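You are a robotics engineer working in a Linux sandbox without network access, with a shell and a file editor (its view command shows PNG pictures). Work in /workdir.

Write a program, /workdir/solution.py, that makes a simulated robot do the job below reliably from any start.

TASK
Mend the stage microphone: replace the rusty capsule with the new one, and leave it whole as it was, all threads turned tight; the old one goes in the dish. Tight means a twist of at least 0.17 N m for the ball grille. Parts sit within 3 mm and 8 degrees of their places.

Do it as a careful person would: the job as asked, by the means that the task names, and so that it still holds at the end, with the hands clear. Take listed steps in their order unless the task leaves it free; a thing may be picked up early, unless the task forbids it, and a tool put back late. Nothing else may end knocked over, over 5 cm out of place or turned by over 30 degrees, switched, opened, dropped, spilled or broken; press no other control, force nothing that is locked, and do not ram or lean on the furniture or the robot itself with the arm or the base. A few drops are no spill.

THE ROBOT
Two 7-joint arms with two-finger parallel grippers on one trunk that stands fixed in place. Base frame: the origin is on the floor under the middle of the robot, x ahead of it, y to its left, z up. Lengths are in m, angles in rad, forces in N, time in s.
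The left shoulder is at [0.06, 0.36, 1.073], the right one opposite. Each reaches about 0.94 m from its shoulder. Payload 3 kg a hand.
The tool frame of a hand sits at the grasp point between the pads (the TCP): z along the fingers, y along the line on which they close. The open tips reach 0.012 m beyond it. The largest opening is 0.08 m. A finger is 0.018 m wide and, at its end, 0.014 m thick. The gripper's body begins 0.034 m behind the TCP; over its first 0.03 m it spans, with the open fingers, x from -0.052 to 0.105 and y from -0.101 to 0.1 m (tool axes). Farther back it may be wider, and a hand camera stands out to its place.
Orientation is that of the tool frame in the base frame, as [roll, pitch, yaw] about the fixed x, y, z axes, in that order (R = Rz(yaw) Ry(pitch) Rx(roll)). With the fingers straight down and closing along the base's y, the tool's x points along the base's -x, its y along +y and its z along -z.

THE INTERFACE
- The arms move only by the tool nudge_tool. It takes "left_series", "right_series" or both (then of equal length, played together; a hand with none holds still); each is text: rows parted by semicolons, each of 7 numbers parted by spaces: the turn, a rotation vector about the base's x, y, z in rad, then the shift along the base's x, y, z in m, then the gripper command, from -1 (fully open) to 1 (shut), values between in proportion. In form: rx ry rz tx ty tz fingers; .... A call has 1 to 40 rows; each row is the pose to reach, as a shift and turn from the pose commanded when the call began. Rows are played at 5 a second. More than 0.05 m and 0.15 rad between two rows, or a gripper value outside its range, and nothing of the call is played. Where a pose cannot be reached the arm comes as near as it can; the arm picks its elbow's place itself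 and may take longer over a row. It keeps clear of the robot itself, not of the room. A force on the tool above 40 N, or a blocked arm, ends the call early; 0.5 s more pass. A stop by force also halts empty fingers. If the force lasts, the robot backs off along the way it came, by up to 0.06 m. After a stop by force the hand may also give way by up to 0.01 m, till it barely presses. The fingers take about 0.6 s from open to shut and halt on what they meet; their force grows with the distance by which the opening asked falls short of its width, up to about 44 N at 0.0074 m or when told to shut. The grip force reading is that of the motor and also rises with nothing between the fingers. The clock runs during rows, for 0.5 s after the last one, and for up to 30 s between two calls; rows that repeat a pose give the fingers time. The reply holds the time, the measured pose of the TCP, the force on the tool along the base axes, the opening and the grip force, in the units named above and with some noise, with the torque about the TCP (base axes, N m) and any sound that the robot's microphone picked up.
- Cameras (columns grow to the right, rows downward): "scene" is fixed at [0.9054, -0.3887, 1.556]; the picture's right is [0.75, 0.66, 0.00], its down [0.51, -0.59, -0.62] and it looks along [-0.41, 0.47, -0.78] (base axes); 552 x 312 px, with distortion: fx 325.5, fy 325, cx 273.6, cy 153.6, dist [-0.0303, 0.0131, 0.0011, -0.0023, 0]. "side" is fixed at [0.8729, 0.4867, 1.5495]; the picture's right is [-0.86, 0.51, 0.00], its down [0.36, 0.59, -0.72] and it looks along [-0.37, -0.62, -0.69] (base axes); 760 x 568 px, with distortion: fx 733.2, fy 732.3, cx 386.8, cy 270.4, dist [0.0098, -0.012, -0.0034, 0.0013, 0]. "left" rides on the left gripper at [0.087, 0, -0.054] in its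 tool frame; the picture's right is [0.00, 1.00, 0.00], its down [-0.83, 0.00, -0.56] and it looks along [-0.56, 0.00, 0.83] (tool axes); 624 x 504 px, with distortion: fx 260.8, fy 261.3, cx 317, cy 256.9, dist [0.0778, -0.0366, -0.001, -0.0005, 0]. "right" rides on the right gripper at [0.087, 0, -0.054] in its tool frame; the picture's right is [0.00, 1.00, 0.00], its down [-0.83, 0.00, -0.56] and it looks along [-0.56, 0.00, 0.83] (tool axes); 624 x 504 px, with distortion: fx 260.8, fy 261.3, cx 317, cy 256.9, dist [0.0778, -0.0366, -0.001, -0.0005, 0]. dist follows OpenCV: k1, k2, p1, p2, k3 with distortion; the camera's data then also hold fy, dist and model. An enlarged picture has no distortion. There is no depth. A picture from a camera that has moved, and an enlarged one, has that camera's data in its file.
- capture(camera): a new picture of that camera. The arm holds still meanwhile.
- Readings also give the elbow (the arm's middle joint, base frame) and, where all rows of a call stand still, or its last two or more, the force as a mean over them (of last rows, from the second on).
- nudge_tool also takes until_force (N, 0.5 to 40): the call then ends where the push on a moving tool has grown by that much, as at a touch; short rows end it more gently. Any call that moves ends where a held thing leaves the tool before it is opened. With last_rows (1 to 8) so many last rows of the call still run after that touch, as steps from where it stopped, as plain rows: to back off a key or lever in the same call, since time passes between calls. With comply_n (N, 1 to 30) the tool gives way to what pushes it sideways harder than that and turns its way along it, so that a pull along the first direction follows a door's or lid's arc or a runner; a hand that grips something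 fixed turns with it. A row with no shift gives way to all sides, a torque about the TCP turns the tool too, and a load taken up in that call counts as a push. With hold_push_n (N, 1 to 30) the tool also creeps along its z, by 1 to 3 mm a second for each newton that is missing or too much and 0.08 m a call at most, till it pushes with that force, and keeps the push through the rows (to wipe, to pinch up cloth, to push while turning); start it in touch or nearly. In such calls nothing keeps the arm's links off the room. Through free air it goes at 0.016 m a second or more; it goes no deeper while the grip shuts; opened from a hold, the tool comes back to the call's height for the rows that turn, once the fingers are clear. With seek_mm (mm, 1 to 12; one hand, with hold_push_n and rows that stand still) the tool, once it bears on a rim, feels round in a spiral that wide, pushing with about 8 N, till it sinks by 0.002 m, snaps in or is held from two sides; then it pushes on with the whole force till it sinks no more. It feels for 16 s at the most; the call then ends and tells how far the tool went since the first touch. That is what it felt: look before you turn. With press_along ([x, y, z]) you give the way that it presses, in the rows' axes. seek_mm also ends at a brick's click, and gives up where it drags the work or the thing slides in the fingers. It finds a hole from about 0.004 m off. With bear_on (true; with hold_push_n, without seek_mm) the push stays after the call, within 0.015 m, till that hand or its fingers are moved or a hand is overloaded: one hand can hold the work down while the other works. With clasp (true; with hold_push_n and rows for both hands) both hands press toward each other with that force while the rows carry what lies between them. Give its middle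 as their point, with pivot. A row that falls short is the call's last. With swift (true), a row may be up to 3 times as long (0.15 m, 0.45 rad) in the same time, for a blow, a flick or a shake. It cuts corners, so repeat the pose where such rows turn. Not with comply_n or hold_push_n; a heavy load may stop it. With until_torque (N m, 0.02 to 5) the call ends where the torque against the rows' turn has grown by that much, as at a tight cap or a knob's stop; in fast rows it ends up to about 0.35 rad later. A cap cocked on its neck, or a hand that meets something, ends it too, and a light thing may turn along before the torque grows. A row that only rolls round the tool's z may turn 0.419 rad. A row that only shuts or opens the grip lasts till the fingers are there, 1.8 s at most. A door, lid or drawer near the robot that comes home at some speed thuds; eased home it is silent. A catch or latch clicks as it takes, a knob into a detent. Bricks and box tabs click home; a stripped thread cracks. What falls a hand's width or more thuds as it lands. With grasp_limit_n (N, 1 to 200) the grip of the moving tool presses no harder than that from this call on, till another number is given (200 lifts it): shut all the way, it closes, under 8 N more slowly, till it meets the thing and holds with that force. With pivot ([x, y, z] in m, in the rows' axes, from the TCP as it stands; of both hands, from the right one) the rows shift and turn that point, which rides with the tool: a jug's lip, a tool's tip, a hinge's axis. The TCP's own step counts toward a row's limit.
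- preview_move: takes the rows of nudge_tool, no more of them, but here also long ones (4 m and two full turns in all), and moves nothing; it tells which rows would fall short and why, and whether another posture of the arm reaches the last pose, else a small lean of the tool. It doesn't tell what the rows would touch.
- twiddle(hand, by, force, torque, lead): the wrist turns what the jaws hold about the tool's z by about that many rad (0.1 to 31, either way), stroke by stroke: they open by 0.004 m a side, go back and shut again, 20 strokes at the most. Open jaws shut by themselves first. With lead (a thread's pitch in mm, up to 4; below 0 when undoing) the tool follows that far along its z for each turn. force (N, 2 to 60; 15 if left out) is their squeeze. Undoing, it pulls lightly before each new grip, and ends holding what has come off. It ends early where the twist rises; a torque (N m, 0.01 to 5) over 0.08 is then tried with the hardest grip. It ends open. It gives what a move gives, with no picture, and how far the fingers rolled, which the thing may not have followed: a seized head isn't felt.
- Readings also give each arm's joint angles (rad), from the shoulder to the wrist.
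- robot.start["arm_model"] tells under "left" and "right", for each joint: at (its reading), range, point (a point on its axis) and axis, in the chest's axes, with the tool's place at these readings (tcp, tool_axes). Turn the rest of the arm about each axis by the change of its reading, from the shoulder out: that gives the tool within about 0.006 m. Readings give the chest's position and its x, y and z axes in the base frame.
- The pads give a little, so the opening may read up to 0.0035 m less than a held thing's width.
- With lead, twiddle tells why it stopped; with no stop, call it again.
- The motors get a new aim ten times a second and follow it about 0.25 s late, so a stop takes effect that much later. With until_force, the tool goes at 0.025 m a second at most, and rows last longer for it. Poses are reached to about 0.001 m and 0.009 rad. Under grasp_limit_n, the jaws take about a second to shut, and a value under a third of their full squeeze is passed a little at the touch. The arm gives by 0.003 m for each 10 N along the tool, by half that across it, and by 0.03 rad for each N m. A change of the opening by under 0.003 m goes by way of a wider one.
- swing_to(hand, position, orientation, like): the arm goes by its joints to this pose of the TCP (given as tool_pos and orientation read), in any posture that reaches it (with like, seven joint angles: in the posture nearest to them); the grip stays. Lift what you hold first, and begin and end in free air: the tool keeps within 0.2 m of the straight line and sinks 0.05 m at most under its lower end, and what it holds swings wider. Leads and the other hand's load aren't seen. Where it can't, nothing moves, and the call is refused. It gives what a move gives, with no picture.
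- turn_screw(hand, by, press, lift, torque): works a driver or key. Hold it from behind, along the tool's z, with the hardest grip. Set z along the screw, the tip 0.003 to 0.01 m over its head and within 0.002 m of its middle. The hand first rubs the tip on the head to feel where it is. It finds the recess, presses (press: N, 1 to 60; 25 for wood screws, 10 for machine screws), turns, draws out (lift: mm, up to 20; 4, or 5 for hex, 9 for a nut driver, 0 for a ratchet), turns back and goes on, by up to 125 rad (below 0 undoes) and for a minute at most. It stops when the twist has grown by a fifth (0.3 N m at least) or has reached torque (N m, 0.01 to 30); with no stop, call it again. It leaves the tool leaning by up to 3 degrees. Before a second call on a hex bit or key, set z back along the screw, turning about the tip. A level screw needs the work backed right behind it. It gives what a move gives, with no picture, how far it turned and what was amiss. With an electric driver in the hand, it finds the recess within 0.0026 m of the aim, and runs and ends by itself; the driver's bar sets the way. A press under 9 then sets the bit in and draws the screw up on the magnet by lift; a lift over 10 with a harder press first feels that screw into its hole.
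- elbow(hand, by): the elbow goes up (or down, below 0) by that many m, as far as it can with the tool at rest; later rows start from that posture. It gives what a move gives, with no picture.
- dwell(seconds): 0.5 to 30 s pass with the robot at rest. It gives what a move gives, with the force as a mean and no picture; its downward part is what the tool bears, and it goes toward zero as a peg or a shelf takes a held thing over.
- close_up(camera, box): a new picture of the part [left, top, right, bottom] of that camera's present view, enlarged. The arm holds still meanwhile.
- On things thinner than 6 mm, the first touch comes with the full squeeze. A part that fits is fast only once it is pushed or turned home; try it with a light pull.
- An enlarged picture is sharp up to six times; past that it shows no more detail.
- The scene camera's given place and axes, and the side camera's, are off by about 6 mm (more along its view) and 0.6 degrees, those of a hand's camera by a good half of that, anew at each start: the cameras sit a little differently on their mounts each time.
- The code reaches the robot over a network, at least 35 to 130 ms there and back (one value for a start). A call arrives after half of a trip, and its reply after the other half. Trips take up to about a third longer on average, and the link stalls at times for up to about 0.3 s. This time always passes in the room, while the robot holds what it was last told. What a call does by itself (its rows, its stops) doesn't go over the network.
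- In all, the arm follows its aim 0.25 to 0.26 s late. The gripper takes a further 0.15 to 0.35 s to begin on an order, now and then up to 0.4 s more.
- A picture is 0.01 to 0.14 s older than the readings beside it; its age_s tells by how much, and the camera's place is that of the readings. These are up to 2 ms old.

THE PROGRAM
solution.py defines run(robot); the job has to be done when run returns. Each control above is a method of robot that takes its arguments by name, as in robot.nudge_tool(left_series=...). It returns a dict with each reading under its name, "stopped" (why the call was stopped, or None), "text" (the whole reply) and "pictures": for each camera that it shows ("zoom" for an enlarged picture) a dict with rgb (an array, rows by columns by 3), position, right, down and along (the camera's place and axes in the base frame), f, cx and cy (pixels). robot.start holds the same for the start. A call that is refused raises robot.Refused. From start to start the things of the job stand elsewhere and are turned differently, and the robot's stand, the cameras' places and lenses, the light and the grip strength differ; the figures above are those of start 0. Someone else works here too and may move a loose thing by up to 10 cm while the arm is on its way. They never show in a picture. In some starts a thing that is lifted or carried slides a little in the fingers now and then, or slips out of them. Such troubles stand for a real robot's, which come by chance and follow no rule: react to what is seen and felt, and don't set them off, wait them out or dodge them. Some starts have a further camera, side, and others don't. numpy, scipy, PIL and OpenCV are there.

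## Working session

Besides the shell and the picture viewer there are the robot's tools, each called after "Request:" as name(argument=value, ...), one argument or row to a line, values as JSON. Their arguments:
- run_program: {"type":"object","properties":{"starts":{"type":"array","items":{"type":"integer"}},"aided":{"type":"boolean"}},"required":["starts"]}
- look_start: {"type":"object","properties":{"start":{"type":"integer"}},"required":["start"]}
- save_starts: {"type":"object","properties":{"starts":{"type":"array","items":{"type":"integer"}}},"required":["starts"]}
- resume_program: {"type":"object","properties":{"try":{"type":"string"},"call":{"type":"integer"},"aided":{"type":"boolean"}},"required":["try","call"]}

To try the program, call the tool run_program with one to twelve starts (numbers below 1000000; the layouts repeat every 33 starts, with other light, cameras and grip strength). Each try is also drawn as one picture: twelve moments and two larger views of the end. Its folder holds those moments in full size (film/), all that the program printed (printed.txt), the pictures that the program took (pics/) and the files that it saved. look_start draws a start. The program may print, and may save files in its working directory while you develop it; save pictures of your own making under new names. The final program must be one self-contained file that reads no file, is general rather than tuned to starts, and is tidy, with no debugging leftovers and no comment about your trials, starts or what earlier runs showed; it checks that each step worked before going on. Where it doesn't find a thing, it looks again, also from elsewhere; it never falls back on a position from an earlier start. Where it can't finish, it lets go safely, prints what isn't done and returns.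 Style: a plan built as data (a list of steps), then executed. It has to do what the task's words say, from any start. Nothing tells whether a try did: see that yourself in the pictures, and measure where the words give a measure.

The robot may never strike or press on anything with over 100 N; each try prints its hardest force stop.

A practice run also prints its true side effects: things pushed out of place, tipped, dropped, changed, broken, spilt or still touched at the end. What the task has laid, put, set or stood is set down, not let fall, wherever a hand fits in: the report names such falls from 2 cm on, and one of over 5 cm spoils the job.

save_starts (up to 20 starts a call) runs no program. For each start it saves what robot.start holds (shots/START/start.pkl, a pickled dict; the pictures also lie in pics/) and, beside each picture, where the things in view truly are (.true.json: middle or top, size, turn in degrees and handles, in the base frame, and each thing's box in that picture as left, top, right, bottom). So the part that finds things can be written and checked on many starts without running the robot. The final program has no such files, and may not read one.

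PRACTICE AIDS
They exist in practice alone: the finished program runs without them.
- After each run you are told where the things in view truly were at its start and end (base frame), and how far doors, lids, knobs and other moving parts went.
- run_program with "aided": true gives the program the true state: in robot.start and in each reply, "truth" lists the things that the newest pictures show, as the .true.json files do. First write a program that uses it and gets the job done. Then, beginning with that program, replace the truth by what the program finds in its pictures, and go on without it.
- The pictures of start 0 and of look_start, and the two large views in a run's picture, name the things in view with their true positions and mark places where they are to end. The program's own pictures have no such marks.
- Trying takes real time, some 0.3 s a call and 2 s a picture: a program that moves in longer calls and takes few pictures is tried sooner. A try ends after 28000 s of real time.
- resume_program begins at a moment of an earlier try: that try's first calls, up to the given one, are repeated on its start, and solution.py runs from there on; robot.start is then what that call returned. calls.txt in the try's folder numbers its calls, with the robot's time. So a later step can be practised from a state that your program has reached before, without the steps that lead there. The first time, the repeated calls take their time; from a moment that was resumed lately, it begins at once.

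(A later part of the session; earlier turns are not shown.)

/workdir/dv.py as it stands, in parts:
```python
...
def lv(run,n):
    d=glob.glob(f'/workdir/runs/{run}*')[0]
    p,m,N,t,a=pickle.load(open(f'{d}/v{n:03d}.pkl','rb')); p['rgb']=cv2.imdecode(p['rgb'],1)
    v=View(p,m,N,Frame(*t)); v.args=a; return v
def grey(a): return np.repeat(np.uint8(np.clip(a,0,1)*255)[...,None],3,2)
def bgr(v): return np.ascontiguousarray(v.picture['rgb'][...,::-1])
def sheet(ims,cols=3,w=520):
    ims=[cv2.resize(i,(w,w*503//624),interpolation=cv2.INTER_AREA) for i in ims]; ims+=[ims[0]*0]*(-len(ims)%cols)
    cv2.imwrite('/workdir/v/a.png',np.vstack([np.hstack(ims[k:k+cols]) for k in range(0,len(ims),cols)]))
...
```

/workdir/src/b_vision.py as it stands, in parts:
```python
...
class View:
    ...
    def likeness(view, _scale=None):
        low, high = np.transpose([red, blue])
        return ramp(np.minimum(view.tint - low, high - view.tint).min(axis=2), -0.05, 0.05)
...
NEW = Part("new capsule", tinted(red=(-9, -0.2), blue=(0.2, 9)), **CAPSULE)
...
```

```bash
cd /workdir && cat src/a_geom.py src/b_vision.py
```

```text
"""Replaces the rusty capsule of a stage microphone with a new one.

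The microphone stands loose on the desk. From the top it is a stack of a screwed-on ball grille, a
foam liner and the capsule, which plugs into a brass socket. All of them are round, so the hand
cameras measure each one by fitting its outline. PLAN, at the end of the file, lists the steps.
Lengths are in m, angles in rad, forces in N.
"""
from dataclasses import dataclass
from functools import cached_property
from typing import Callable, NamedTuple

import cv2
import numpy as np
from scipy import ndimage
from scipy.optimize import least_squares, minimize
from scipy.spatial import ConvexHull
from scipy.spatial.transform import Rotation


class Trouble(Exception):
    """Something did not go as it should; the step may be tried again."""


# ------------------------------------------------------------------------------------- geometry

UP = np.array([0.0, 0.0, 1.0])
FINGERS_DOWN = np.diag([-1.0, 1.0, -1.0])


def length(vector):
    return np.linalg.norm(vector, axis=-1)


def unit(vector):
    return vector / np.maximum(length(vector), 1e-12)[..., None]


def turn(rotation_vector):
    return Rotation.from_rotvec(rotation_vector).as_matrix()


def turn_vector(matrix):
    return Rotation.from_matrix(matrix).as_rotvec()


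def angle_between(a, b):
    return np.arctan2(length(np.cross(a, b)), a @ b)


def swing(a, b):
    """Rotation vector of the shortest turn from direction a to direction b."""
    return unit(np.cross(a, b)) * angle_between(a, b)


def heading(angle):
    return np.array([np.cos(angle), np.sin(angle), 0.0])


def at_height(point, z):
    return np.array([point[0], point[1], z])


def level_distance(a, b):
    return length(a[..., :2] - b[..., :2])


def frame_about(axis):
    """Axes with z along the given one and y level."""
    y = unit(np.cross(UP, axis)) if abs(axis[2]) < 0.999999 else np.array([0.0, 1.0, 0.0])
    x = unit(np.cross(y, axis))
    return np.column_stack([x, np.cross(axis, x), axis])


def circle(radius, height=0.0, count=96):
    angles = np.linspace(0, 2 * np.pi, count, endpoint=False)
    return np.column_stack([radius * np.cos(angles), radius * np.sin(angles), np.full(count, height)])


class Pose(NamedTuple):
    """Where a round part is: the middle of its lower end, and the direction to its top."""
    foot: np.ndarray
    axis: np.ndarray = UP

    def at(self, height):
        return self.foot + height * self.axis

    def place(self, points):
        return self.foot + points @ frame_about(self.axis).T

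    @property
    def tilt(self):
        return angle_between(self.axis, UP)


class Frame(NamedTuple):
    """Place and axes of a tool or a camera."""
    origin: np.ndarray
    axes: np.ndarray

    def outward(self, points):
        return self.origin + points @ self.axes.T

    def inward(self, points):
        return (points - self.origin) @ self.axes

    def shifted(self, shift):
        return Frame(self.origin + shift, self.axes)


# ------------------------------------------------------------------------------------- pictures

class View:
    """A picture with its camera. `mount` corrects the camera's given place and axes, and `neutral`
    is the tint that grey things have in it."""

    def __init__(self, picture, mount, neutral, tool):
        self.picture, self.mount, self.neutral, self.tool = picture, mount, neutral, tool
        axes = np.column_stack([picture[key] for key in ("right", "down", "along")])
        given = Frame(np.asarray(picture["position"], float), turn(turn_vector(axes)))
        self.camera = Frame(given.outward(mount[:3]), given.axes @ turn(mount[3:]))
        self.focal = np.array([picture["f"], picture.get("fy", picture["f"])])
        self.centre = np.array([picture["cx"], picture["cy"]])

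    def remounted(self, change):
        return View(self.picture, self.mount + change, self.neutral, self.tool)

    def project(self, points):
        local = self.camera.inward(points)
        flat = np.clip(local[..., :2] / np.maximum(local[..., 2:], 1e-3), -9, 9)
        x, y = flat[..., 0], flat[..., 1]
        k1, k2, p1, p2, k3 = self.picture.get("dist", np.zeros(5))
        r2 = np.minimum(x * x + y * y, 2.6)
        radial = 1 + r2 * (k1 + r2 * (k2 + r2 * k3))
        bent = [x * radial + 2 * p1 * x * y + p2 * (r2 + 2 * x * x),
                y * radial + 2 * p2 * x * y + p1 * (r2 + 2 * y * y)]
        return np.stack(bent, axis=-1) * self.focal + self.centre

    def rays(self, pixels):
        """Directions through pixels of an enlarged picture, which has no distortion."""
        flat = (pixels - self.centre) / self.focal
        return unit(np.concatenate([flat, np.ones_like(flat[..., :1])], axis=-1)) @ self.camera.axes.T

    def scale(self, point):
        """Pixels to the metre at that point."""
        return self.focal[0] / max(self.camera.inward(point)[2], 0.03)

    def read(self, image, points):
        return sample(image, self.project(points))

    @cached_property
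    def log_rgb(self):
        return np.log(cv2.GaussianBlur(np.asarray(self.picture["rgb"], np.float32), (0, 0), 0.8) + 6)

    @cached_property
    def brightness(self):
        return self.log_rgb.mean(axis=2)

    @cached_property
    def tint(self):
        """Log ratios of red and of blue to green; shade hardly changes them."""
        return (self.log_rgb[..., [0, 2]] - self.log_rgb[..., [1]] - self.neutral).astype(np.float32)


def sample(image, pixels):
    """The image at an array of pixel places; zero outside of it."""
    grid = pixels.astype(np.float32).reshape(-1, pixels.shape[-2], 2)
    values = cv2.remap(np.asarray(image, np.float32), grid, None, cv2.INTER_LINEAR)
    return values.reshape(pixels.shape[:-1] + image.shape[2:])


def ramp(values, zero, one):
    return np.clip((values - zero) / (one - zero), 0, 1)


def disc(radius):
    size = 2 * max(1, round(radius)) + 1
    return cv2.getStructuringElement(cv2.MORPH_ELLIPSE, (size, size))


def tinted(red, blue):
    """A test, from 0 to 1 for each pixel, for a tint within these two ranges."""
    def likeness(view, _scale=None):
        low, high = np.transpose([red, blue])
        return ramp(np.minimum(view.tint - low, high - view.tint).min(axis=2), -0.05, 0.05)
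    return likeness


def meshed(view, scale):
    """The same for wire mesh: bright and dark side by side, or from afar just a light grey."""
    if scale < 1500:
        return ramp(view.brightness - desk_colour(view)[0], 0.3, 0.8) * (length(view.tint) < 0.3)
    cell = disc(0.002 * scale)
    bright = cv2.morphologyEx(view.brightness, cv2.MORPH_CLOSE, cell)
    dark = cv2.morphologyEx(view.brightness, cv2.MORPH_OPEN, cell)
    return ramp(bright - dark, 0.12, 0.45)


# ---------------------------------------------------------------------------------------- parts

@dataclass(frozen=True, eq=False)
class Part:
    name: str
    likeness: Callable      # how its pixels look
    profile: tuple          # radius and height over its foot along the body that looks like that
    seat: float             # height of its foot over the desk when it is in its place
    entry: float = 0.0      # how far over that place it first meets the microphone
    play: float = 0.0       # how far over that place it may stay when it is merely put on
    grip: float = 0.0       # height over its foot at which it is held
    squeeze: float = 0.0

    @cached_property
    def radius(self):
        return max(radius for radius, _ in self.profile)

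    @cached_property
    def height(self):
        return self.profile[-1][1]

    @cached_property
    def middle(self):
        return (self.profile[0][1] + self.height) / 2

    @cached_property
    def points(self):
        return np.vstack([circle(radius, height) for radius, height in self.profile])

    def centred(self, point, axis=UP):
        return Pose(point - self.middle * axis, axis)


def can_profile(radius, bottom, top, rounding):
    arc = np.linspace(0, np.pi / 2, 5)
    return ((radius, bottom), *zip(radius - rounding * (1 - np.cos(arc)), top - rounding * (1 - np.sin(arc))))


def ball_profile(radius, middle):
    arc = np.linspace(0, np.pi, 41)
    return tuple(zip(radius * np.sin(arc), middle - radius * np.cos(arc)))


CAPSULE = dict(profile=can_profile(0.012, 0.009, 0.0326, 0.0006), seat=0.130, entry=0.009, play=0.002,
               grip=0.025, squeeze=20)
NEW = Part("new capsule", tinted(red=(-9, -0.2), blue=(0.2, 9)), **CAPSULE)
RUSTY = Part("rusty capsule", tinted(red=(0.2, 0.65), blue=(-0.7, -0.03)), **CAPSULE)
LINER = Part("foam liner", tinted(red=(-0.2, 0.2), blue=(-9, -0.45)), can_profile(0.0148, 0.0, 0.0291, 0.001),
             seat=0.139, entry=0.024, play=0.002, grip=0.017, squeeze=15)
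GRILLE = Part("ball grille", meshed, ball_profile(0.026, 0.028),
              seat=0.130, entry=0.038, play=0.0055, grip=0.024, squeeze=25)
SOCKET = Part("brass socket", tinted(red=(0.05, 0.6), blue=(-9, -0.8)), ((0.015, 0.0),), seat=0.139)


# -------------------------------------------------------------------------------- outline fitting

class Fit(NamedTuple):
    pose: Pose
    quality: float          # share of the outline that lies on an edge of the part's colour
    remount: np.ndarray


def outline(part, frame, view, count=120):
    """Points of the part, in its own axes, along its outline in the view, and the outward normals."""
    pixels = view.project(frame.outward(part.points))
    hull = ConvexHull(pixels, qhull_options="QJ").vertices
    loop = np.append(hull, hull[0])
    sides = np.diff(pixels[loop], axis=0)
    along = np.append(0, np.cumsum(length(sides)))
    spots = (np.arange(count) + 0.5) / count * along[-1]
    points = np.column_stack([np.interp(spots, along, column) for column in part.points[loop].T])
    normals = unit(sides[np.searchsorted(along, spots) - 1])[:, ::-1] * [1, -1]
    in_tool = view.tool.inward(frame.outward(points))
    clear_of_pads = np.abs(in_tool[:, [0, 2]]).max(axis=1) > 0.012
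    return points[clear_of_pads], normals[clear_of_pads]


def edges_near(view, likeness, pixels, normals, reach):
    """Along each normal, the sharpest edge at which the part's colour ends; whether that is within
    the picture; and whether it is a clear edge with that colour on its inner side."""
    steps = np.arange(-reach - 8, reach + 8, 0.25)
    lines = pixels[:, None] + steps[:, None] * normals[:, None]
    like, colours = sample(likeness, lines), sample(view.log_rgb, lines)
    ending = -25 * ndimage.gaussian_filter1d(like, 10, axis=1, order=1)
    sharpness = length(ndimage.gaussian_filter1d(np.exp(colours), 3, axis=1, order=1))
    best = np.argmax(np.maximum(ending, 0.02) * sharpness * (np.abs(steps) <= reach), axis=1)
    inner, edge, outer = ((np.arange(len(pixels)), best + shift) for shift in (-16, 0, 16))
    clear = (ending[edge] > 0.2) | (like[inner] > 0.5) & (length(colours[inner] - colours[outer]) > 0.3)
    return lines[edge], colours[outer].min(axis=1) > 1, clear


def fit_outline(part, views, guess, lift=0.02, tilt=0.3, calibrate=False):
    """The pose whose outline lies best on the edges in the views. `lift` and `tilt` tell how
    uncertain the guess is in height and direction; with `calibrate` the camera's mount is free too."""
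    middle, axes = guess.at(part.middle), frame_about(guess.axis)
    spread = np.array([0.03, 0.03, lift] + [tilt] * 3 + [0.5] + ([0.003] * 3 + [0.006] * 3) * calibrate)
    scales = [view.scale(middle) for view in views]
    likenesses = [part.likeness(view, scale) for view, scale in zip(views, scales)]

    def unpack(state):
        change = state * spread
        turned = turn(change[3:6]) @ axes
        frame = Frame(middle + change[:3] - part.middle * turned[:, 2], turned)
        return frame, change[6], [view.remounted(change[7:]) for view in views] if calibrate else views

    def misses(state, matches):
        frame, swell, seen = unpack(state)
        return np.concatenate([(((view.project(frame.outward(points)) - edges) * normals).sum(axis=1) + swell)
                               / max(0.7, 0.00012 * scale)
                               for view, scale, (points, normals, edges) in zip(seen, scales, matches)])

    def costs(state, matches):
        miss = misses(state, matches)
        return np.concatenate([0.5 * np.sign(miss) * np.sqrt(np.log1p(miss ** 2)), state])

    state = np.zeros(len(spread))
    for reach in (0.005, 0.003, 0.0015, 0.0008, 0.0008):
        frame, _, seen = unpack(state)
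        matches, coloured, count = [], [], 0
        for view, likeness, scale in zip(seen, likenesses, scales):
            points, normals = outline(part, frame, view)
            pixels = view.project(frame.outward(points))
            edges, framed, ends = edges_near(view, likeness, pixels, normals, max(5, reach * scale))
            matches.append((points[framed], normals[framed], edges[framed]))
            coloured.extend(ends[framed])
            count += len(points)
        state = least_squares(costs, state, args=(matches,), max_nfev=15).x
    frame = unpack(state)[0]
    hits = (np.abs(misses(state, matches)) < 2.5) & np.array(coloured, bool)
    return Fit(Pose(frame.origin, frame.axes[:, 2]), hits.sum() / max(count, 1), (state * spread)[7:])


def shift_onto_colour(part, view, guess):
    """The guess, moved level to where the picture shows a patch of the part's colour and size."""
    middle, shrink = guess.at(part.middle), 4
    scale = view.scale(middle)
    likeness = cv2.resize(part.likeness(view, scale).astype(np.float32), None,
                          fx=1 / shrink, fy=1 / shrink, interpolation=cv2.INTER_AREA)
    corners = np.clip((view.project(guess.place(part.points)) - view.project(middle)) / shrink, -150, 150)
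    border = 0.004 * scale / shrink
    half = int(np.abs(corners).max() + border + 2)
    inside = np.zeros((2 * half + 1,) * 2, np.float32)
    cv2.fillConvexPoly(inside, cv2.convexHull(np.int32(np.round(corners + half))), 1)
    around = cv2.dilate(inside, disc(border)) - inside
    if part is SOCKET:
        inside -= cv2.erode(inside, disc(border))
    match = cv2.filter2D(likeness, -1, inside / inside.sum() - 0.8 * around / around.sum(),
                         borderType=cv2.BORDER_CONSTANT)
    ray = view.rays((np.array(cv2.minMaxLoc(match)[3]) + 0.5) * shrink - 0.5)
    eye = view.camera.origin
    distance = (middle[2] - eye[2]) / ray[2] if ray[2] < -0.4 else length(middle - eye)
    return part.centred(eye + distance * ray, guess.axis)


def mesh_axis(view, pose):
    """The grille's axis, from its wires: each runs either around the axis or toward it."""
    middle, eye = pose.at(GRILLE.middle), view.camera.origin
    rows, columns = np.mgrid[:view.brightness.shape[0]:3, :view.brightness.shape[1]:3].reshape(2, -1)
    pixels = np.column_stack([columns, rows]).astype(float)
    slopes = np.stack([cv2.Scharr(view.brightness, -1, *way)[rows, columns] for way in ((1, 0), (0, 1))], -1)
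    rays = view.rays(pixels)
    off_middle = length(np.cross(rays, middle - eye))
    chosen = np.argsort(-length(slopes) * (off_middle < 0.85 * GRILLE.radius))[:1200]
    chosen = chosen[off_middle[chosen] < 0.85 * GRILLE.radius]
    rays, pixels, slopes = rays[chosen], pixels[chosen], slopes[chosen]
    depth = rays @ (middle - eye) - np.sqrt(GRILLE.radius ** 2 - off_middle[chosen] ** 2)
    normals = unit(eye + depth[:, None] * rays - middle)
    wires = unit(np.cross(normals, np.cross(rays, view.rays(pixels + unit(slopes)[:, ::-1] * [1, -1]))))
    across = np.cross(normals, wires)

    def disorder(axes):
        return -np.exp(2 * np.cos(4 * np.arctan2(axes @ across.T, axes @ wires.T))).sum(axis=-1)

    trials = np.vstack([circle(np.sin(tilt), np.cos(tilt), 72) for tilt in np.linspace(0, np.pi / 2, 19)])
    axis = unit(minimize(disorder, trials[np.argmin(disorder(trials))], method="Powell").x)
    return axis if axis[2] > 0 else -axis
```

```bash
cd /workdir && cat src/c_map.py src/d_arm.py src/z_dev.py; cat lg.sh build.sh ed.py dv.py
```

```text
# ------------------------------------------------------------------------------- maps of the desk

DESK = 0.75
CELL = 0.003
GRID = np.stack(np.meshgrid(np.arange(0.35, 1.15, CELL), np.arange(-0.45, 0.75, CELL), [DESK],
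                            indexing="ij"), axis=-1)[:, :, 0]
STAND_RADIUS, STAND_HEIGHT = 0.058, 0.010
DISH_RADIUS, DISH_HEIGHT, DISH_FLOOR, DISH_AREA = 0.047, 0.022, 0.004, 0.013
DISH_RED = tinted(red=(0.6, 9), blue=(-0.7, 0.2))


def cell_of(points):
    index = np.round((points[..., :2] - GRID[0, 0, :2]) / CELL).astype(int)
    return tuple(np.moveaxis(np.clip(index, 0, np.array(GRID.shape[:2]) - 1), -1, 0))


def from_above(view, image, height=0.0):
    """The image of a hand camera as a map of the level at that height, without the hand itself."""
    fingers_begin = int(view.centre[1] + 0.22 * view.focal[1])
    return view.read(image[:fingers_begin], GRID + height * UP)


def desk_colour(view):
    """Brightness and tint of the desk, which is the commonest dark thing in the view."""
    brightness, tint = from_above(view, view.brightness), from_above(view, view.tint)
    dark = (brightness > 1) & (brightness < np.percentile(brightness[brightness > 1], 60))
    return np.median(brightness[dark]), np.median(tint[dark], axis=0)


def bare_pixels(view):
    brightness, tint = desk_colour(view)
    return (view.brightness < brightness + 0.5) & (length(cv2.blur(view.tint, (3, 3)) - tint) < 0.22)


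def clutter_heights(views):
    """For each cell, the lowest height at which some view sees past it onto the bare desk."""
    heights = np.full(GRID.shape[:2], 0.25)
    bare = [bare_pixels(view) for view in views]
    for height in np.linspace(0.48, 0, 13) ** 2:
        heights[sum(from_above(view, mask, height) > 0.9 for view, mask in zip(views, bare)) > 0] = height
    return ndimage.median_filter(heights, 3)


def peaks(score, least, count=3):
    """The places of the highest summits of a map."""
    rows, columns = np.nonzero((score == ndimage.maximum_filter(score, 15)) & (score > least))
    best = np.argsort(-score[rows, columns])[:count]
    return list(GRID[rows[best], columns[best]])


def patch_score(likeness, inner, outer):
    """How well a patch fills a circle of the inner radius about each cell and ends at the outer one."""
    reach = int(outer / CELL) + 3
    distance = CELL * np.hypot(*np.mgrid[-reach:reach + 1, -reach:reach + 1])
    inside, around = distance < inner, (distance > outer) & (distance < reach * CELL)
    return cv2.filter2D(likeness, -1, inside / inside.sum() - around / around.sum())


def part_score(part, views):
    maps = [from_above(view, part.likeness(view, view.scale(at_height(view.tool.origin, DESK))), part.middle)
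            for view in views]
    return np.max([patch_score(likeness, part.radius, 1.6 * part.radius) for likeness in maps], axis=0)


def stand_score(views):
    """How well each cell is the middle of a light disc as large as the microphone's stand."""
    reach = int(STAND_RADIUS / CELL) + 2
    offsets = CELL * np.moveaxis(np.mgrid[-reach:reach + 1, -reach:reach + 1], 0, -1)
    rim = np.abs(length(offsets) - STAND_RADIUS) < CELL
    inward = -unit(offsets) * (rim / rim.sum())[..., None]
    scores = []
    for view in views:
        slope = np.dstack(np.gradient(from_above(view, view.brightness, STAND_HEIGHT)))
        slope /= length(slope)[..., None] + 0.05
        scores.append(sum(cv2.filter2D(slope[..., k], -1, inward[..., k]) for k in (0, 1)))
    return np.max(scores, axis=0)


def dish_in(views):
    """The middle of the dish's floor, or None."""
    red = np.max([from_above(view, DISH_RED(view), DISH_HEIGHT / 2) for view in views], axis=0) > 0.5
    solid = ndimage.binary_opening(ndimage.binary_closing(red, disc(4)), disc(5))
    patches = ndimage.label(solid)[0]
    for place in peaks(patch_score(solid.astype(np.float32), DISH_RADIUS, 1.7 * DISH_RADIUS), 0.5):
        patch = solid & (patches == patches[cell_of(place)])
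        if 0.7 < patch.sum() * CELL ** 2 / DISH_AREA < 1.5:
            return GRID[patch].mean(axis=0) + DISH_FLOOR * UP
    return None


# ----------------------------------------------------------------------------------------- arms

WRIST_BACK, WRIST_ASIDE, WRIST_REACH = 0.207, 0.088, 0.708
TRAVEL_HEIGHT = DESK + 0.215    # for the lowest point of a hand and its load
GIVE = 0.0006                   # how far the arm yields for each newton along the tool
ROLL_RANGE = 2.55               # either way from the middle of the last joint's range


def box_points(xs, ys, zs, spacing=0.012):
    sides = [np.linspace(low, high, int((high - low) / spacing) + 2) for low, high in (xs, ys, zs)]
    return np.stack(np.meshgrid(*sides), axis=-1).reshape(-1, 3)


def hand_points(opening):
    """Points that fill the fingers, the gripper, its camera and the wrist, in the tool's axes."""
    half = opening / 2
    finger = np.vstack([box_points((-0.009, 0.009), (half, half + 0.014), (-0.012, 0.011), 0.006),
                        box_points((-0.011, 0.011), (half, half + 0.027), (-0.034, -0.015))])
    return np.vstack([finger, finger * [1, -1, 1],
                      box_points((-0.022, 0.022), (-0.101, 0.101), (-0.105, -0.034), 0.02),
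                      box_points((-0.052, 0.11), (-0.015, 0.015), (-0.08, -0.042), 0.02),
                      box_points((-0.05, 0.05), (-0.05, 0.05), (-0.26, -0.105), 0.03)])


def opening_for(part):
    return 2 * part.radius + 0.016


def tool_for(in_hand, pose, axes):
    """The tool frame, as near to these axes as can be, that brings a held part to that pose."""
    axes = turn(swing(axes @ in_hand.axis, pose.axis)) @ axes
    return Frame(pose.foot - axes @ in_hand.foot, axes)


class Arm:
    """One arm with its gripper and its camera."""

    def __init__(self, robot, side):
        self.robot, self.side, self.readings = robot, side, robot.start
        model = robot.start["arm_model"][side]
        self.shoulder = np.add(robot.start["chest position"], model["point"][0])
        self.roll_sense = np.sign(np.dot(model["axis"][6], np.array(model["tool_axes"])[2]))
        self.roll_middle = np.mean(model["range"][6])
        self.aim, self.fingers = self.tool, -1.0
        self.mount, self.neutral, self.calibrated = np.zeros(6), None, False
        self.load = self.in_hand = None

    def reading(self, name):
        return np.array(self.readings[f"{self.side}_{name}"])

    @property
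    def tool(self):
        return Frame(self.reading("tool_pos"), Rotation.from_euler("xyz", self.reading("orientation")).as_matrix())

    @property
    def load_pose(self):
        return Pose(self.tool.outward(self.in_hand.foot), self.tool.axes @ self.in_hand.axis)

    @property
    def rolled(self):
        """How far the last joint has turned the tool about its z from the middle of its range."""
        return self.roll_sense * (self.reading("joint angles")[6] - self.roll_middle)

    # Seeing

    def look(self):
        picture = self.robot.capture(camera=self.side)["pictures"][self.side]
        if self.neutral is None:
            self.neutral = desk_colour(View(picture, self.mount, np.zeros(2), self.tool))[1]
        return View(picture, self.mount, self.neutral, self.tool)

    def close_up(self, point, radius):
        """An enlarged picture of what lies within that radius of the point."""
        first = self.robot.start
        first_tool = Frame(np.array(first[f"{self.side}_tool_pos"]),
                           Rotation.from_euler("xyz", first[f"{self.side}_orientation"]).as_matrix())
        wide = View(first["pictures"][self.side], self.mount, self.neutral, first_tool)
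        point = first_tool.outward(self.tool.inward(point))
        middle, half = wide.project(point), max(radius * wide.scale(point), 30)
        size = wide.picture["rgb"].shape[1::-1]
        if not np.all((middle > 5) & (middle < np.subtract(size, 5))):
            raise Trouble("the place to look at is outside the picture")
        box = np.clip([middle - half, middle + half], 0, size).round().astype(int).ravel().tolist()
        picture = self.robot.close_up(camera=self.side, box=box)["pictures"]["zoom"]
        return View(picture, self.mount, self.neutral, self.tool)

    # Reach

    def bearing(self, point):
        return np.arctan2(*(point - self.shoulder)[1::-1])

    def lean_and_yaw(self, frame):
        """The frame as a turn about the vertical, within the last joint's range, and then a lean."""
        lean = swing(-UP, frame.axes[:, 2])
        yaw = turn_vector(turn(-lean) @ frame.axes @ FINGERS_DOWN)[2]
        middle = self.middle_yaw(frame.origin)
        return lean, middle + (yaw - middle + np.pi) % (2 * np.pi) - np.pi

    def middle_yaw(self, point):
        return self.bearing(point) - self.roll_sense * self.roll_middle

    def overreach(self, frame):
        """By how much the wrist would be too far from the shoulder."""
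        along = frame.axes[:, 2]
        flange = frame.origin - WRIST_BACK * along - self.shoulder
        return length(flange - WRIST_ASIDE * unit(flange - (flange @ along) * along)) - WRIST_REACH

    def drawn_in(self, frame):
        return frame.shifted(-1.1 * max(self.overreach(frame), 0) * heading(self.bearing(frame.origin)))

    def between(self, start, goal, stride, turn_stride=0.14):
        (lean0, yaw0), (lean1, yaw1) = self.lean_and_yaw(start), self.lean_and_yaw(goal)
        count = max(length(goal.origin - start.origin) / stride,
                    (length(lean1 - lean0) + abs(yaw1 - yaw0)) / turn_stride)
        return [Frame(start.origin + share * (goal.origin - start.origin),
                      turn(lean0 + share * (lean1 - lean0)) @ turn((yaw0 + share * (yaw1 - yaw0)) * UP) @ FINGERS_DOWN)
                for share in np.linspace(0, 1, int(count) + 2)[1:]]

    def overhead(self, frame):
        lowest = min((hand_points(0.08) @ frame.axes[2]).min(), -0.03)
        return self.drawn_in(frame.shifted(max(TRAVEL_HEIGHT - lowest - frame.origin[2], 0) * UP))

    def can_reach(self, goal):
        stops = [self.aim, self.overhead(self.aim), self.overhead(goal), goal]
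        frames = [frame for leg in zip(stops, stops[1:]) for frame in self.between(*leg, 0.15, 0.4)]
        return "every row is in reach" in self.robot.preview_move(**self.series(self.rows(frames)))["text"]

    # Moving

    def rows(self, frames):
        return [[*turn_vector(frame.axes @ self.aim.axes.T), *(frame.origin - self.aim.origin)] for frame in frames]

    def series(self, rows):
        text = "; ".join(" ".join(f"{value:.5f}" for value in [*row, self.fingers]) for row in rows)
        return {f"{self.side}_series": text}

    def play(self, rows, **options):
        """Plays the rows; tells whether the force or torque given in the options ended them."""
        self.readings = self.robot.nudge_tool(**self.series(rows), **options)
        stopped = self.readings["stopped"] or ""
        self.update_aim(np.array(rows[-1], float), stopped, options.get("hold_push_n", 0))
        if self.load and self.reading("width") < 1.2 * self.load.radius:
            lost = self.load
            self.open(opening_for(lost))
            raise Trouble(f"the {lost.name} has slipped out of the fingers")
        if stopped and "asked" not in stopped and np.any(rows):
            raise Trouble(f"the {self.side} arm was {stopped}")
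        return bool(stopped)

    def update_aim(self, row, stopped, push):
        """Keeps track of the commanded pose: rows count from it, but it isn't reported."""
        rotation, shift, tool = row[:3], row[3:], self.tool
        if stopped:
            shift = unit(shift) * (unit(shift) @ (tool.origin - self.aim.origin))
        aim = Frame(self.aim.origin + shift, tool.axes if stopped else turn(rotation) @ self.aim.axes)
        if push:
            aim = aim.shifted(aim.axes[:, 2] * (aim.inward(tool.origin)[2] + GIVE * push))
        trust = 0.25 * (length(shift) > 0.01 and length(self.reading("force")) < 2)
        if stopped and "asked" not in stopped or "out of reach" in self.readings["text"]:
            trust = 1
        self.aim = Frame(aim.origin + trust * (tool.origin - aim.origin),
                         turn(trust * turn_vector(tool.axes @ aim.axes.T)) @ aim.axes)

    def follow(self, frames, **options):
        frames = frames + frames[-1:] * 2
        for first in range(0, len(frames), 20):
            if self.play(self.rows(frames[first:first + 20]), **options):
                return True
        return False

    def move(self, goal, stride=0.04, **options):
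        return self.follow(self.between(self.aim, goal, stride), **options)

    def travel(self, goal):
        """Up, across over everything on the desk, and down."""
        stops = [self.aim, self.overhead(self.aim), self.overhead(goal), goal]
        self.follow([frame for leg in zip(stops, stops[1:]) for frame in self.between(*leg, 0.04)])
        if length(self.tool.origin - goal.origin) > 0.01:
            raise Trouble(f"the {self.side} arm did not get to its goal")

    def roll(self, angle, stride=0.4, **options):
        angles = np.linspace(0, angle, int(abs(angle) / stride) + 2)[1:]
        return self.play([[*(step * self.aim.axes[:, 2]), 0, 0, 0] for step in [*angles, angle]], **options)

    def open(self, width):
        self.load, self.fingers = None, 1 - width / 0.04
        self.play([[0] * 6])

    def shut(self, part, force):
        self.fingers = 1.0
        self.play([[0] * 6], grasp_limit_n=force)
        if abs(self.reading("width") - 2 * part.radius + 0.001) > 0.004:
            self.open(opening_for(part))
            raise Trouble(f"the fingers did not close on the {part.name}")



# ======================= DEV HARNESS
import pickle as _pk, time as _tm, sys as _sys, traceback as _tb
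np.set_printoptions(precision=2, suppress=True, linewidth=220)
_T = {}; _n = [0]; _calls = [0]; _LOG = []; _seen = {}
def _log(*a): _LOG.append(' '.join(str(x) for x in a))
def _who():
    return '<'.join(f.name for f in _tb.extract_stack()[::-1] if not f.name.startswith('_run') and f.name not in ('_who', '_play', 'follow', 'perform', 'run', '<module>', '_perform', '_measure', 'main', '_call'))[:44]
class _R:
    def __init__(s, r): s.r = r; s.start = r.start; s.Refused = r.Refused; s.upd(r.start)
    def upd(s, rep):
        for t in rep.get('truth') or []:
            if isinstance(t, dict) and 'centre' in t:
                _T[t['name']] = t
    def __getattr__(s, name):
        def _call(**kw):
            rep = getattr(s.r, name)(**kw); s.upd(rep); _calls[0] += 1
            ex = [l for l in rep['text'].split('\n') if not l.startswith(('t:', 'left', 'right', 'chest', 'truth'))]
            if name not in ('capture', 'close_up') and ex: _log('      >>', name, ' | '.join(ex)[:260])
            return rep
        return _call
def _truth(n):
    t = _T.get(n); return f"{np.array(t['centre'])*1e3} z{t['foot_top_z'][0]} tilt{t['tilt']} yaw{t['yaw']}" if t else ''
_play0 = Arm.play
def _play(self, rows, **o):
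    want = self.aim.origin + rows[-1][3:]
    try: return _play0(self, rows, **o)
    finally:
        r = self.reading
        _log(f"  #{_calls[0]} t{self.readings['t']} {self.side[0]} {_who()} n{len(rows)} p{r('tool_pos')*1e3} err{(r('tool_pos')-want)*1e3} F{r('force')} Mz{r('wrist_torque')[2]} w{r('width')} q{r('joint angles')}", o or '', _truth(self.load.name) if self.load else '', 'MIC', _truth('stage microphone handle'))
Arm.play = _play
def _keep(fn):
    def f(self, *a):
        v = fn(self, *a); _n[0] += 1
        p = dict(v.picture); p['rgb'] = cv2.imencode('.png', p['rgb'])[1]
        _pk.dump((p, v.mount, v.neutral, tuple(v.tool), a), open('v%03d.pkl' % _n[0], 'wb')); _log(f'  #{_calls[0]} view {_n[0]} {self.side} {fn.__name__}')
        return v
    return f
Arm.look = _keep(Arm.look); Arm.close_up = _keep(Arm.close_up)
_fit0 = fit_outline
def fit_outline(part, views, guess, **k):
    f = _fit0(part, views, guess, **k); _log('    fit', part.name, 'guess', guess.foot * 1e3, guess.axis, '->', f.pose.foot * 1e3, f.pose.axis, 'q%.2f' % f.quality, (views[0].mount + f.remount) * 1e3 if len(f.remount) else ''); return f
_measure0 = measure
def _measure(arm, part, guess, **k):
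    p = _measure0(arm, part, guess, **k)
    _log('  MEASURE', _who(), part.name, None if p is None else f'{p.at(part.height/2)*1e3} z{p.foot[2]*1e3:.1f} tilt{np.degrees(p.tilt):.1f}', 'TRUE', _truth(part.name if part is not SOCKET else 'stage microphone handle')); return p
measure = _measure
_perform0 = perform
def _perform(job, step):
    _log('STEP', step.what, 'call', _calls[0], 'cpu%.0f' % _tm.process_time())
    _pk.dump(dict(stand=job.stand, dish=job.dish, stack=[p.name for p in job.stack], loose={p.name: tuple(q) for p, q in job.loose.items()},
                  arms=[(a.mount, a.neutral, a.calibrated, a.load and a.load.name, a.in_hand and tuple(a.in_hand), a.fingers) for a in job.arms]), open('state%03d.pkl' % _calls[0], 'wb'))
    return _perform0(job, step)
perform = _perform
_print0 = print
def print(*a): _log('PRINT', *a); _print0(f'#{_calls[0]}', *a)
_run0 = run
def run(robot):
    try: _run0(_R(robot))
    except Exception: _log(_tb.format_exc()); print(_tb.format_exc()[-200:])
    finally: open('log.txt', 'w').write('\n'.join(_LOG) + '\n')
#!/bin/bash
# lg.sh run pattern
cat /workdir/runs/$1/log.txt | sed -E 's/<?_run_?[a-z_<]*//; s/ +/ /g; s/\[ /[/g' | grep -E "$2"
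#!/bin/bash
cd /workdir
if [ "$1" = dev ]; then cat src/[a-e]_*.py src/z_dev.py > solution.py; else cat src/[a-e]_*.py > solution.py; fi
python -c "import solution" && wc -l solution.py
import glob
def sub(old,new,count=1):
    hits=[f for f in sorted(glob.glob('/workdir/src/*.py')) if old in open(f).read()]
    n=sum(open(f).read().count(old) for f in hits)
    if n==0 or (count and n!=count): print('!! FAILED',n,repr(old[:70])); return
    for f in hits:
        s=open(f).read(); open(f,'w').write(s.replace(old,new))
def between(a,b,new):
    hits=[f for f in sorted(glob.glob('/workdir/src/*.py')) if a in open(f).read()]
    if len(hits)!=1: print('!! FAILED',len(hits),repr(a)); return
    s=open(hits[0]).read(); i=s.index(a); j=s.index(b,i+len(a)) if b else len(s); open(hits[0],'w').write(s[:i]+new+s[j:])
import pickle,sys,glob,time
exec(''.join(open(f).read() for f in sorted(glob.glob('/workdir/src/[a-e]_*.py'))))
np.set_printoptions(precision=2,suppress=True,linewidth=200)
def lv(run,n):
    d=glob.glob(f'/workdir/runs/{run}*')[0]
    p,m,N,t,a=pickle.load(open(f'{d}/v{n:03d}.pkl','rb')); p['rgb']=cv2.imdecode(p['rgb'],1)
    v=View(p,m,N,Frame(*t)); v.args=a; return v
def grey(a): return np.repeat(np.uint8(np.clip(a,0,1)*255)[...,None],3,2)
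def bgr(v): return np.ascontiguousarray(v.picture['rgb'][...,::-1])
def sheet(ims,cols=3,w=520):
    ims=[cv2.resize(i,(w,w*503//624),interpolation=cv2.INTER_AREA) for i in ims]; ims+=[ims[0]*0]*(-len(ims)%cols)
    cv2.imwrite('/workdir/v/a.png',np.vstack([np.hstack(ims[k:k+cols]) for k in range(0,len(ims),cols)]))
def draw(part,v,pose):
    im=bgr(v); fr=Frame(pose.foot,frame_about(pose.axis)); P,n=outline(part,fr,v)
    for p in v.project(fr.outward(P)): cv2.circle(im,tuple(np.int32(np.round(p))),1,(0,255,0),-1)
    a,b=np.int32(v.project(np.array([pose.at(part.middle),pose.at(part.height)]))); cv2.arrowedLine(im,tuple(a),tuple(b),(255,0,255),1)
    return im
if __name__=='__main__':
    sheet([bgr(lv(sys.argv[1],int(n))) for n in sys.argv[2:]])
```

```bash
cd /workdir && for s in 5 7; do echo "=== $s"; ./lg.sh 017_start$s 'STEP|MEASURE|PRINT|view|fit new' | sed -n '/STEP plug/,$p' | cut -c1-230 | head -60; done
```

```text
=== 5
STEP plug the new capsule in call 100 cpu8
 #103 view 22 left close_up
 fit new capsule guess [715.91 -35.92 750.55] [-0. 0. 1.] -> [717.71 -39.87 749.99] [-0.01 0.01 1. ] q1.00 
 fit new capsule guess [717.12 -39.42 750.55] [-0. 0. 1.] -> [717.71 -39.87 749.96] [-0. 0.01 1. ] q1.00 
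 MEASURE inspect<pick<fetch<mount new capsule [717.63 -39.76 766.29] z750.0 tilt0.5 TRUE [717. -40. 766.] z0.75 tilt0 yaw146.0
 #108 view 23 left close_up
 MEASURE inspect<mount brass socket [721.74 94.08 888.31] z888.3 tilt0.0 TRUE [721. 94. 820.] z0.75 tilt0 yaw-124.0
 #109 view 24 left close_up
 fit new capsule guess [724.1 93.22 947.89] [0. 0. 1.] -> [728.84 94.2 943.53] [0.05 -0.08 1. ] q0.62 
 fit new capsule guess [726.41 94.09 947.89] [0. 0. 1.] -> [728.56 93.96 943.63] [0.06 -0.07 1. ] q0.57 
 fit new capsule guess [736.84 90.81 937.89] [0. 0. 1.] -> [728.22 93.56 943.66] [0.07 -0.05 1. ] q0.59 
 fit new capsule guess [747.22 88.02 927.89] [0. 0. 1.] -> [726.48 95.75 938.2 ] [0.4 -0.24 0.88] q0.37 
 MEASURE measure_load<mount new capsule None TRUE [724. 93. 965.] z0.948 tilt1 yaw172.0
PRINT While trying to plug the new capsule in: the new capsule can't be made out between the fingers.
 #111 view 25 left look
 #112 view 26 right look
 #113 view 27 left close_up
 MEASURE search<survey rusty capsule [778.99 -138.78 766.79] z750.5 tilt1.5 TRUE [774. -135. 770.] z0.754 tilt0 yaw-144.0
 #114 view 28 left close_up
 MEASURE search<survey foam liner [700.16 343.89 764.79] z750.2 tilt0.6 TRUE [701. 344. 764.] z0.75 tilt0 yaw-42.0
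 #115 view 29 left close_up
 MEASURE search<survey ball grille [700.72 244.69 776.72] z749.7 tilt0.7 TRUE [700. 244. 777.] z0.75 tilt0 yaw-1.0
 #117 view 30 left close_up
 MEASURE inspect<mount brass socket [721.84 94.02 888.12] z888.1 tilt0.0 TRUE [721. 94. 820.] z0.75 tilt0 yaw-124.0
 #118 view 31 left close_up
 fit new capsule guess [721.28 93.87 947.19] [0. 0. 1.] -> [725.98 94.56 942.27] [0.05 -0.07 1. ] q0.53 
 fit new capsule guess [722.87 94.95 947.19] [0. 0. 1.] -> [723.95 96.61 945.92] [-0.02 -0.12 0.99] q0.79 
 fit new capsule guess [733.48 92.15 937.19] [0. 0. 1.] -> [725.17 94.12 942.65] [0.07 -0.04 1. ] q0.51 
 fit new capsule guess [744.66 88.57 927.19] [0. 0. 1.] -> [727.63 94.45 937.87] [0.19 -0.13 0.97] q0.41 
 MEASURE measure_load<mount new capsule [723.61 94.6 962.09] z945.9 tilt7.2 TRUE [721. 94. 964.] z0.947 tilt1 yaw172.0
PRINT While trying to plug the new capsule in: the new capsule did not go on.
 #123 view 32 left look
 #124 view 33 right look
 #125 view 34 left close_up
 MEASURE search<survey rusty capsule [778.74 -138.46 766.85] z750.6 tilt1.5 TRUE [774. -135. 770.] z0.754 tilt0 yaw-144.0
 #126 view 35 left close_up
 MEASURE search<survey foam liner [699.97 344.17 764.95] z750.4 tilt0.4 TRUE [701. 344. 764.] z0.75 tilt0 yaw-42.0
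 #127 view 36 left close_up
 MEASURE search<survey ball grille [700.53 245.01 776.84] z749.8 tilt0.8 TRUE [700. 244. 777.] z0.75 tilt0 yaw-1.0
 #129 view 37 left close_up
 MEASURE inspect<mount brass socket [721.67 94.39 888.21] z888.2 tilt0.0 TRUE [721. 94. 820.] z0.75 tilt0 yaw-124.0
 #130 view 38 left close_up
 fit new capsule guess [726.56 104.91 946.44] [0. -0. 1.] -> [726.13 105.36 947.94] [-0.03 0.02 1. ] q0.73 
 fit new capsule guess [728.21 105.48 946.44] [0. -0. 1.] -> [726.07 105.38 947.98] [-0.03 0.02 1. ] q0.84 
 fit new capsule guess [738.51 100.51 936.44] [0. -0. 1.] -> [727.68 101.75 943.48] [0.12 0.1 0.99] q0.53 
 fit new capsule guess [748.61 95.44 926.44] [0. -0. 1.] -> [723.94 104.42 939.28] [0.45 -0.14 0.88] q0.28 
 MEASURE measure_load<mount new capsule [725.59 105.65 964.27] z948.0 tilt1.9 TRUE [724. 105. 965.] z0.947 tilt7 yaw170.0
PRINT While trying to plug the new capsule in: the new capsule did not go on.
PRINT Not done: plug the new capsule in; put the liner back; put the grille back; screw the grille tight; draw back and check the dish.
=== 7
STEP plug the new capsule in call 98 cpu8
 #101 view 22 left close_up
 fit new capsule guess [769. -78.84 751.72] [-0. 0.01 1. ] -> [769.02 -78.1 749.93] [0. 0. 1.] q0.99 
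 fit new capsule guess [767. -76.8 751.72] [-0. 0.01 1. ] -> [769.03 -78.11 749.92] [0. 0. 1.] q0.99 
 MEASURE inspect<pick<fetch<mount new capsule [769.05 -78.1 766.23] z749.9 tilt0.1 TRUE [769. -78. 766.] z0.75 tilt0 yaw10.0
 #106 view 23 left close_up
 MEASURE inspect<mount brass socket [731.84 75.2 888.89] z888.9 tilt0.0 TRUE [733. 75. 820.] z0.75 tilt0 yaw-66.0
 #107 view 24 left close_up
 fit new capsule guess [708.5 89.65 943.33] [0. -0. 1.] -> [712.09 87.36 940.8 ] [0.05 -0.03 1. ] q0.70 
 fit new capsule guess [708.17 89.69 942.03] [0. -0. 1.] -> [712.29 87.48 940.76] [0.04 -0.03 1. ] q0.72 
 fit new capsule guess [710.58 88.37 941.81] [0. -0. 1.] -> [710.15 89.21 941.4 ] [0.07 -0.06 1. ] q0.76 
 fit new capsule guess [713.34 86.32 940.52] [0. -0. 1.] -> [711.84 87.5 940.85] [0.05 -0.03 1. ] q0.76 
 MEASURE measure_load<mount new capsule [712.66 86.99 957.12] z940.8 tilt3.4 TRUE [709. 89. 960.] z0.943 tilt0 yaw15.0
PRINT While trying to plug the new capsule in: the new capsule did not go on.
 #112 view 25 left look
 #113 view 26 right look
 #114 view 27 right close_up
 MEASURE search<survey rusty capsule [733.19 -192.7 765.81] z749.5 tilt0.7 TRUE [733. -190. 770.] z0.754 tilt0 yaw-81.0
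 #115 view 28 left close_up
 MEASURE search<survey foam liner [750.08 228.91 765.74] z751.2 tilt0.1 TRUE [750. 227. 764.] z0.75 tilt0 yaw-38.0
 #116 view 29 left close_up
 MEASURE search<survey ball grille [650.98 204.93 777.55] z750.5 tilt0.6 TRUE [650. 204. 777.] z0.75 tilt0 yaw8.0
 #118 view 30 left close_up
 MEASURE inspect<mount brass socket [732.11 75.31 888.93] z888.9 tilt0.0 TRUE [733. 75. 820.] z0.75 tilt0 yaw-66.0
 #119 view 31 left close_up
 fit new capsule guess [708.03 87.86 938.94] [-0. 0. 1.] -> [708.56 88.49 939.26] [-0.01 -0.01 1. ] q0.79 
 fit new capsule guess [708.26 88.2 939.19] [-0. 0. 1.] -> [708.75 88.39 939.23] [-0.01 -0.01 1. ] q0.81 
 fit new capsule guess [710.22 87.14 938.79] [-0. 0. 1.] -> [698.44 95.54 942.6 ] [0.03 -0.05 1. ] q0.37 
 fit new capsule guess [712.54 84.78 938.67] [-0. 0. 1.] -> [699.4 95.64 944.9 ] [-0.14 -0.02 0.99] q0.57 
 MEASURE measure_load<mount new capsule [708.6 88.24 955.53] z939.2 tilt0.8 TRUE [704. 90. 958.] z0.941 tilt3 yaw15.0
PRINT While trying to plug the new capsule in: the new capsule did not go on.
 #124 view 32 left look
 #125 view 33 right look
 #126 view 34 left close_up
 MEASURE search<survey rusty capsule [738.45 -194.38 766.81] z750.5 tilt1.4 TRUE [733. -190. 770.] z0.754 tilt0 yaw-81.0
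 #127 view 35 left close_up
 MEASURE search<survey foam liner [749.94 229.01 765.6 ] z751.1 tilt0.3 TRUE [750. 227. 764.] z0.75 tilt0 yaw-38.0
 #128 view 36 left close_up
 MEASURE search<survey ball grille [650.99 204.97 777.32] z750.3 tilt0.7 TRUE [650. 204. 777.] z0.75 tilt0 yaw8.0
 #130 view 37 left close_up
 MEASURE inspect<mount brass socket [731.93 75.15 888.93] z888.9 tilt0.0 TRUE [733. 75. 820.] z0.75 tilt0 yaw-66.0
 #131 view 38 left close_up
 fit new capsule guess [709.8 89.3 939.41] [0. 0.01 1. ] -> [702.7 93.54 942.25] [-0.02 0.01 1. ] q0.69 
 fit new capsule guess [709.72 89.09 939.58] [0. 0.01 1. ] -> [704.54 92.84 941.96] [-0.04 0.01 1. ] q0.73 
 fit new capsule guess [711.59 88.11 938.75] [0. 0.01 1. ] -> [704.68 92.78 941.72] [-0.03 -0. 1. ] q0.72 
 fit new capsule guess [714.15 86.23 938.65] [0. 0.01 1. ] -> [705.29 92.39 940.84] [0.01 -0.01 1. ] q0.65 
 MEASURE measure_load<mount new capsule [703.82 92.93 958.25] z942.0 tilt2.6 TRUE [705. 92. 958.] z0.941 tilt4 yaw16.0
PRINT While trying to plug the new capsule in: the new capsule did not go on.
PRINT Not done: plug the new capsule in; put the liner back; put the grille back; screw the grille tight; draw back and check the dish.
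```

```bash
cd /workdir && cat > /tmp/a.py <<'E'
from dv import *
ims=[]
for run,n in (('017_start5',24),('017_start7',24),('017_start7',31)):
    v=lv(run,n); ims+= [bgr(v)]
for run,n in (('017_start5',24),('017_start7',24),('017_start7',31)):
    v=lv(run,n); ims+= [grey(NEW.likeness(v))]
sheet(ims)
E
PYTHONPATH=. python /tmp/a.py
```

```text
Traceback (most recent call last):
  File "/tmp/a.py", line 1, in <module>
    from dv import *
  File "/workdir/dv.py", line 2, in <module>
    exec(''.join(open(f).read() for f in sorted(glob.glob('/workdir/src/[a-e]_*.py'))))
    ~~~~^^^^^^^^^^^^^^^^^^^^^^^^^^^^^^^^^^^^^^^^^^^^^^^^^^^^^^^^^^^^^^^^^^^^^^^^^^^^^^^
  File "<string>", line 12, in <module>
ModuleNotFoundError: No module named 'cv2'
```

View /workdir/v/a.png

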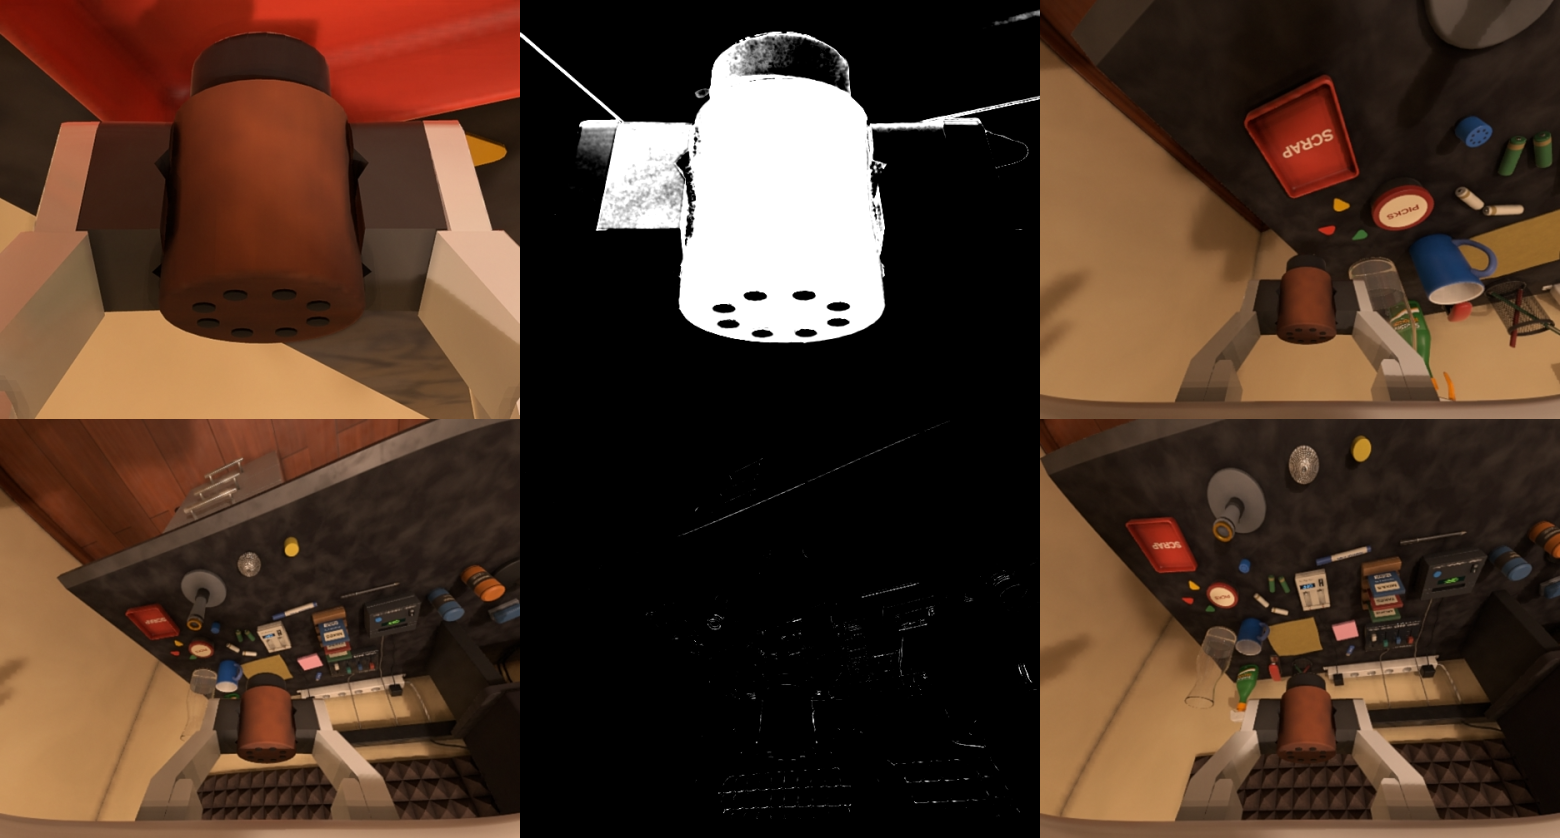

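```bash
cd /workdir && cp /tmp/a.py t_a.py && python t_a.py
```

```text
(no output)
```

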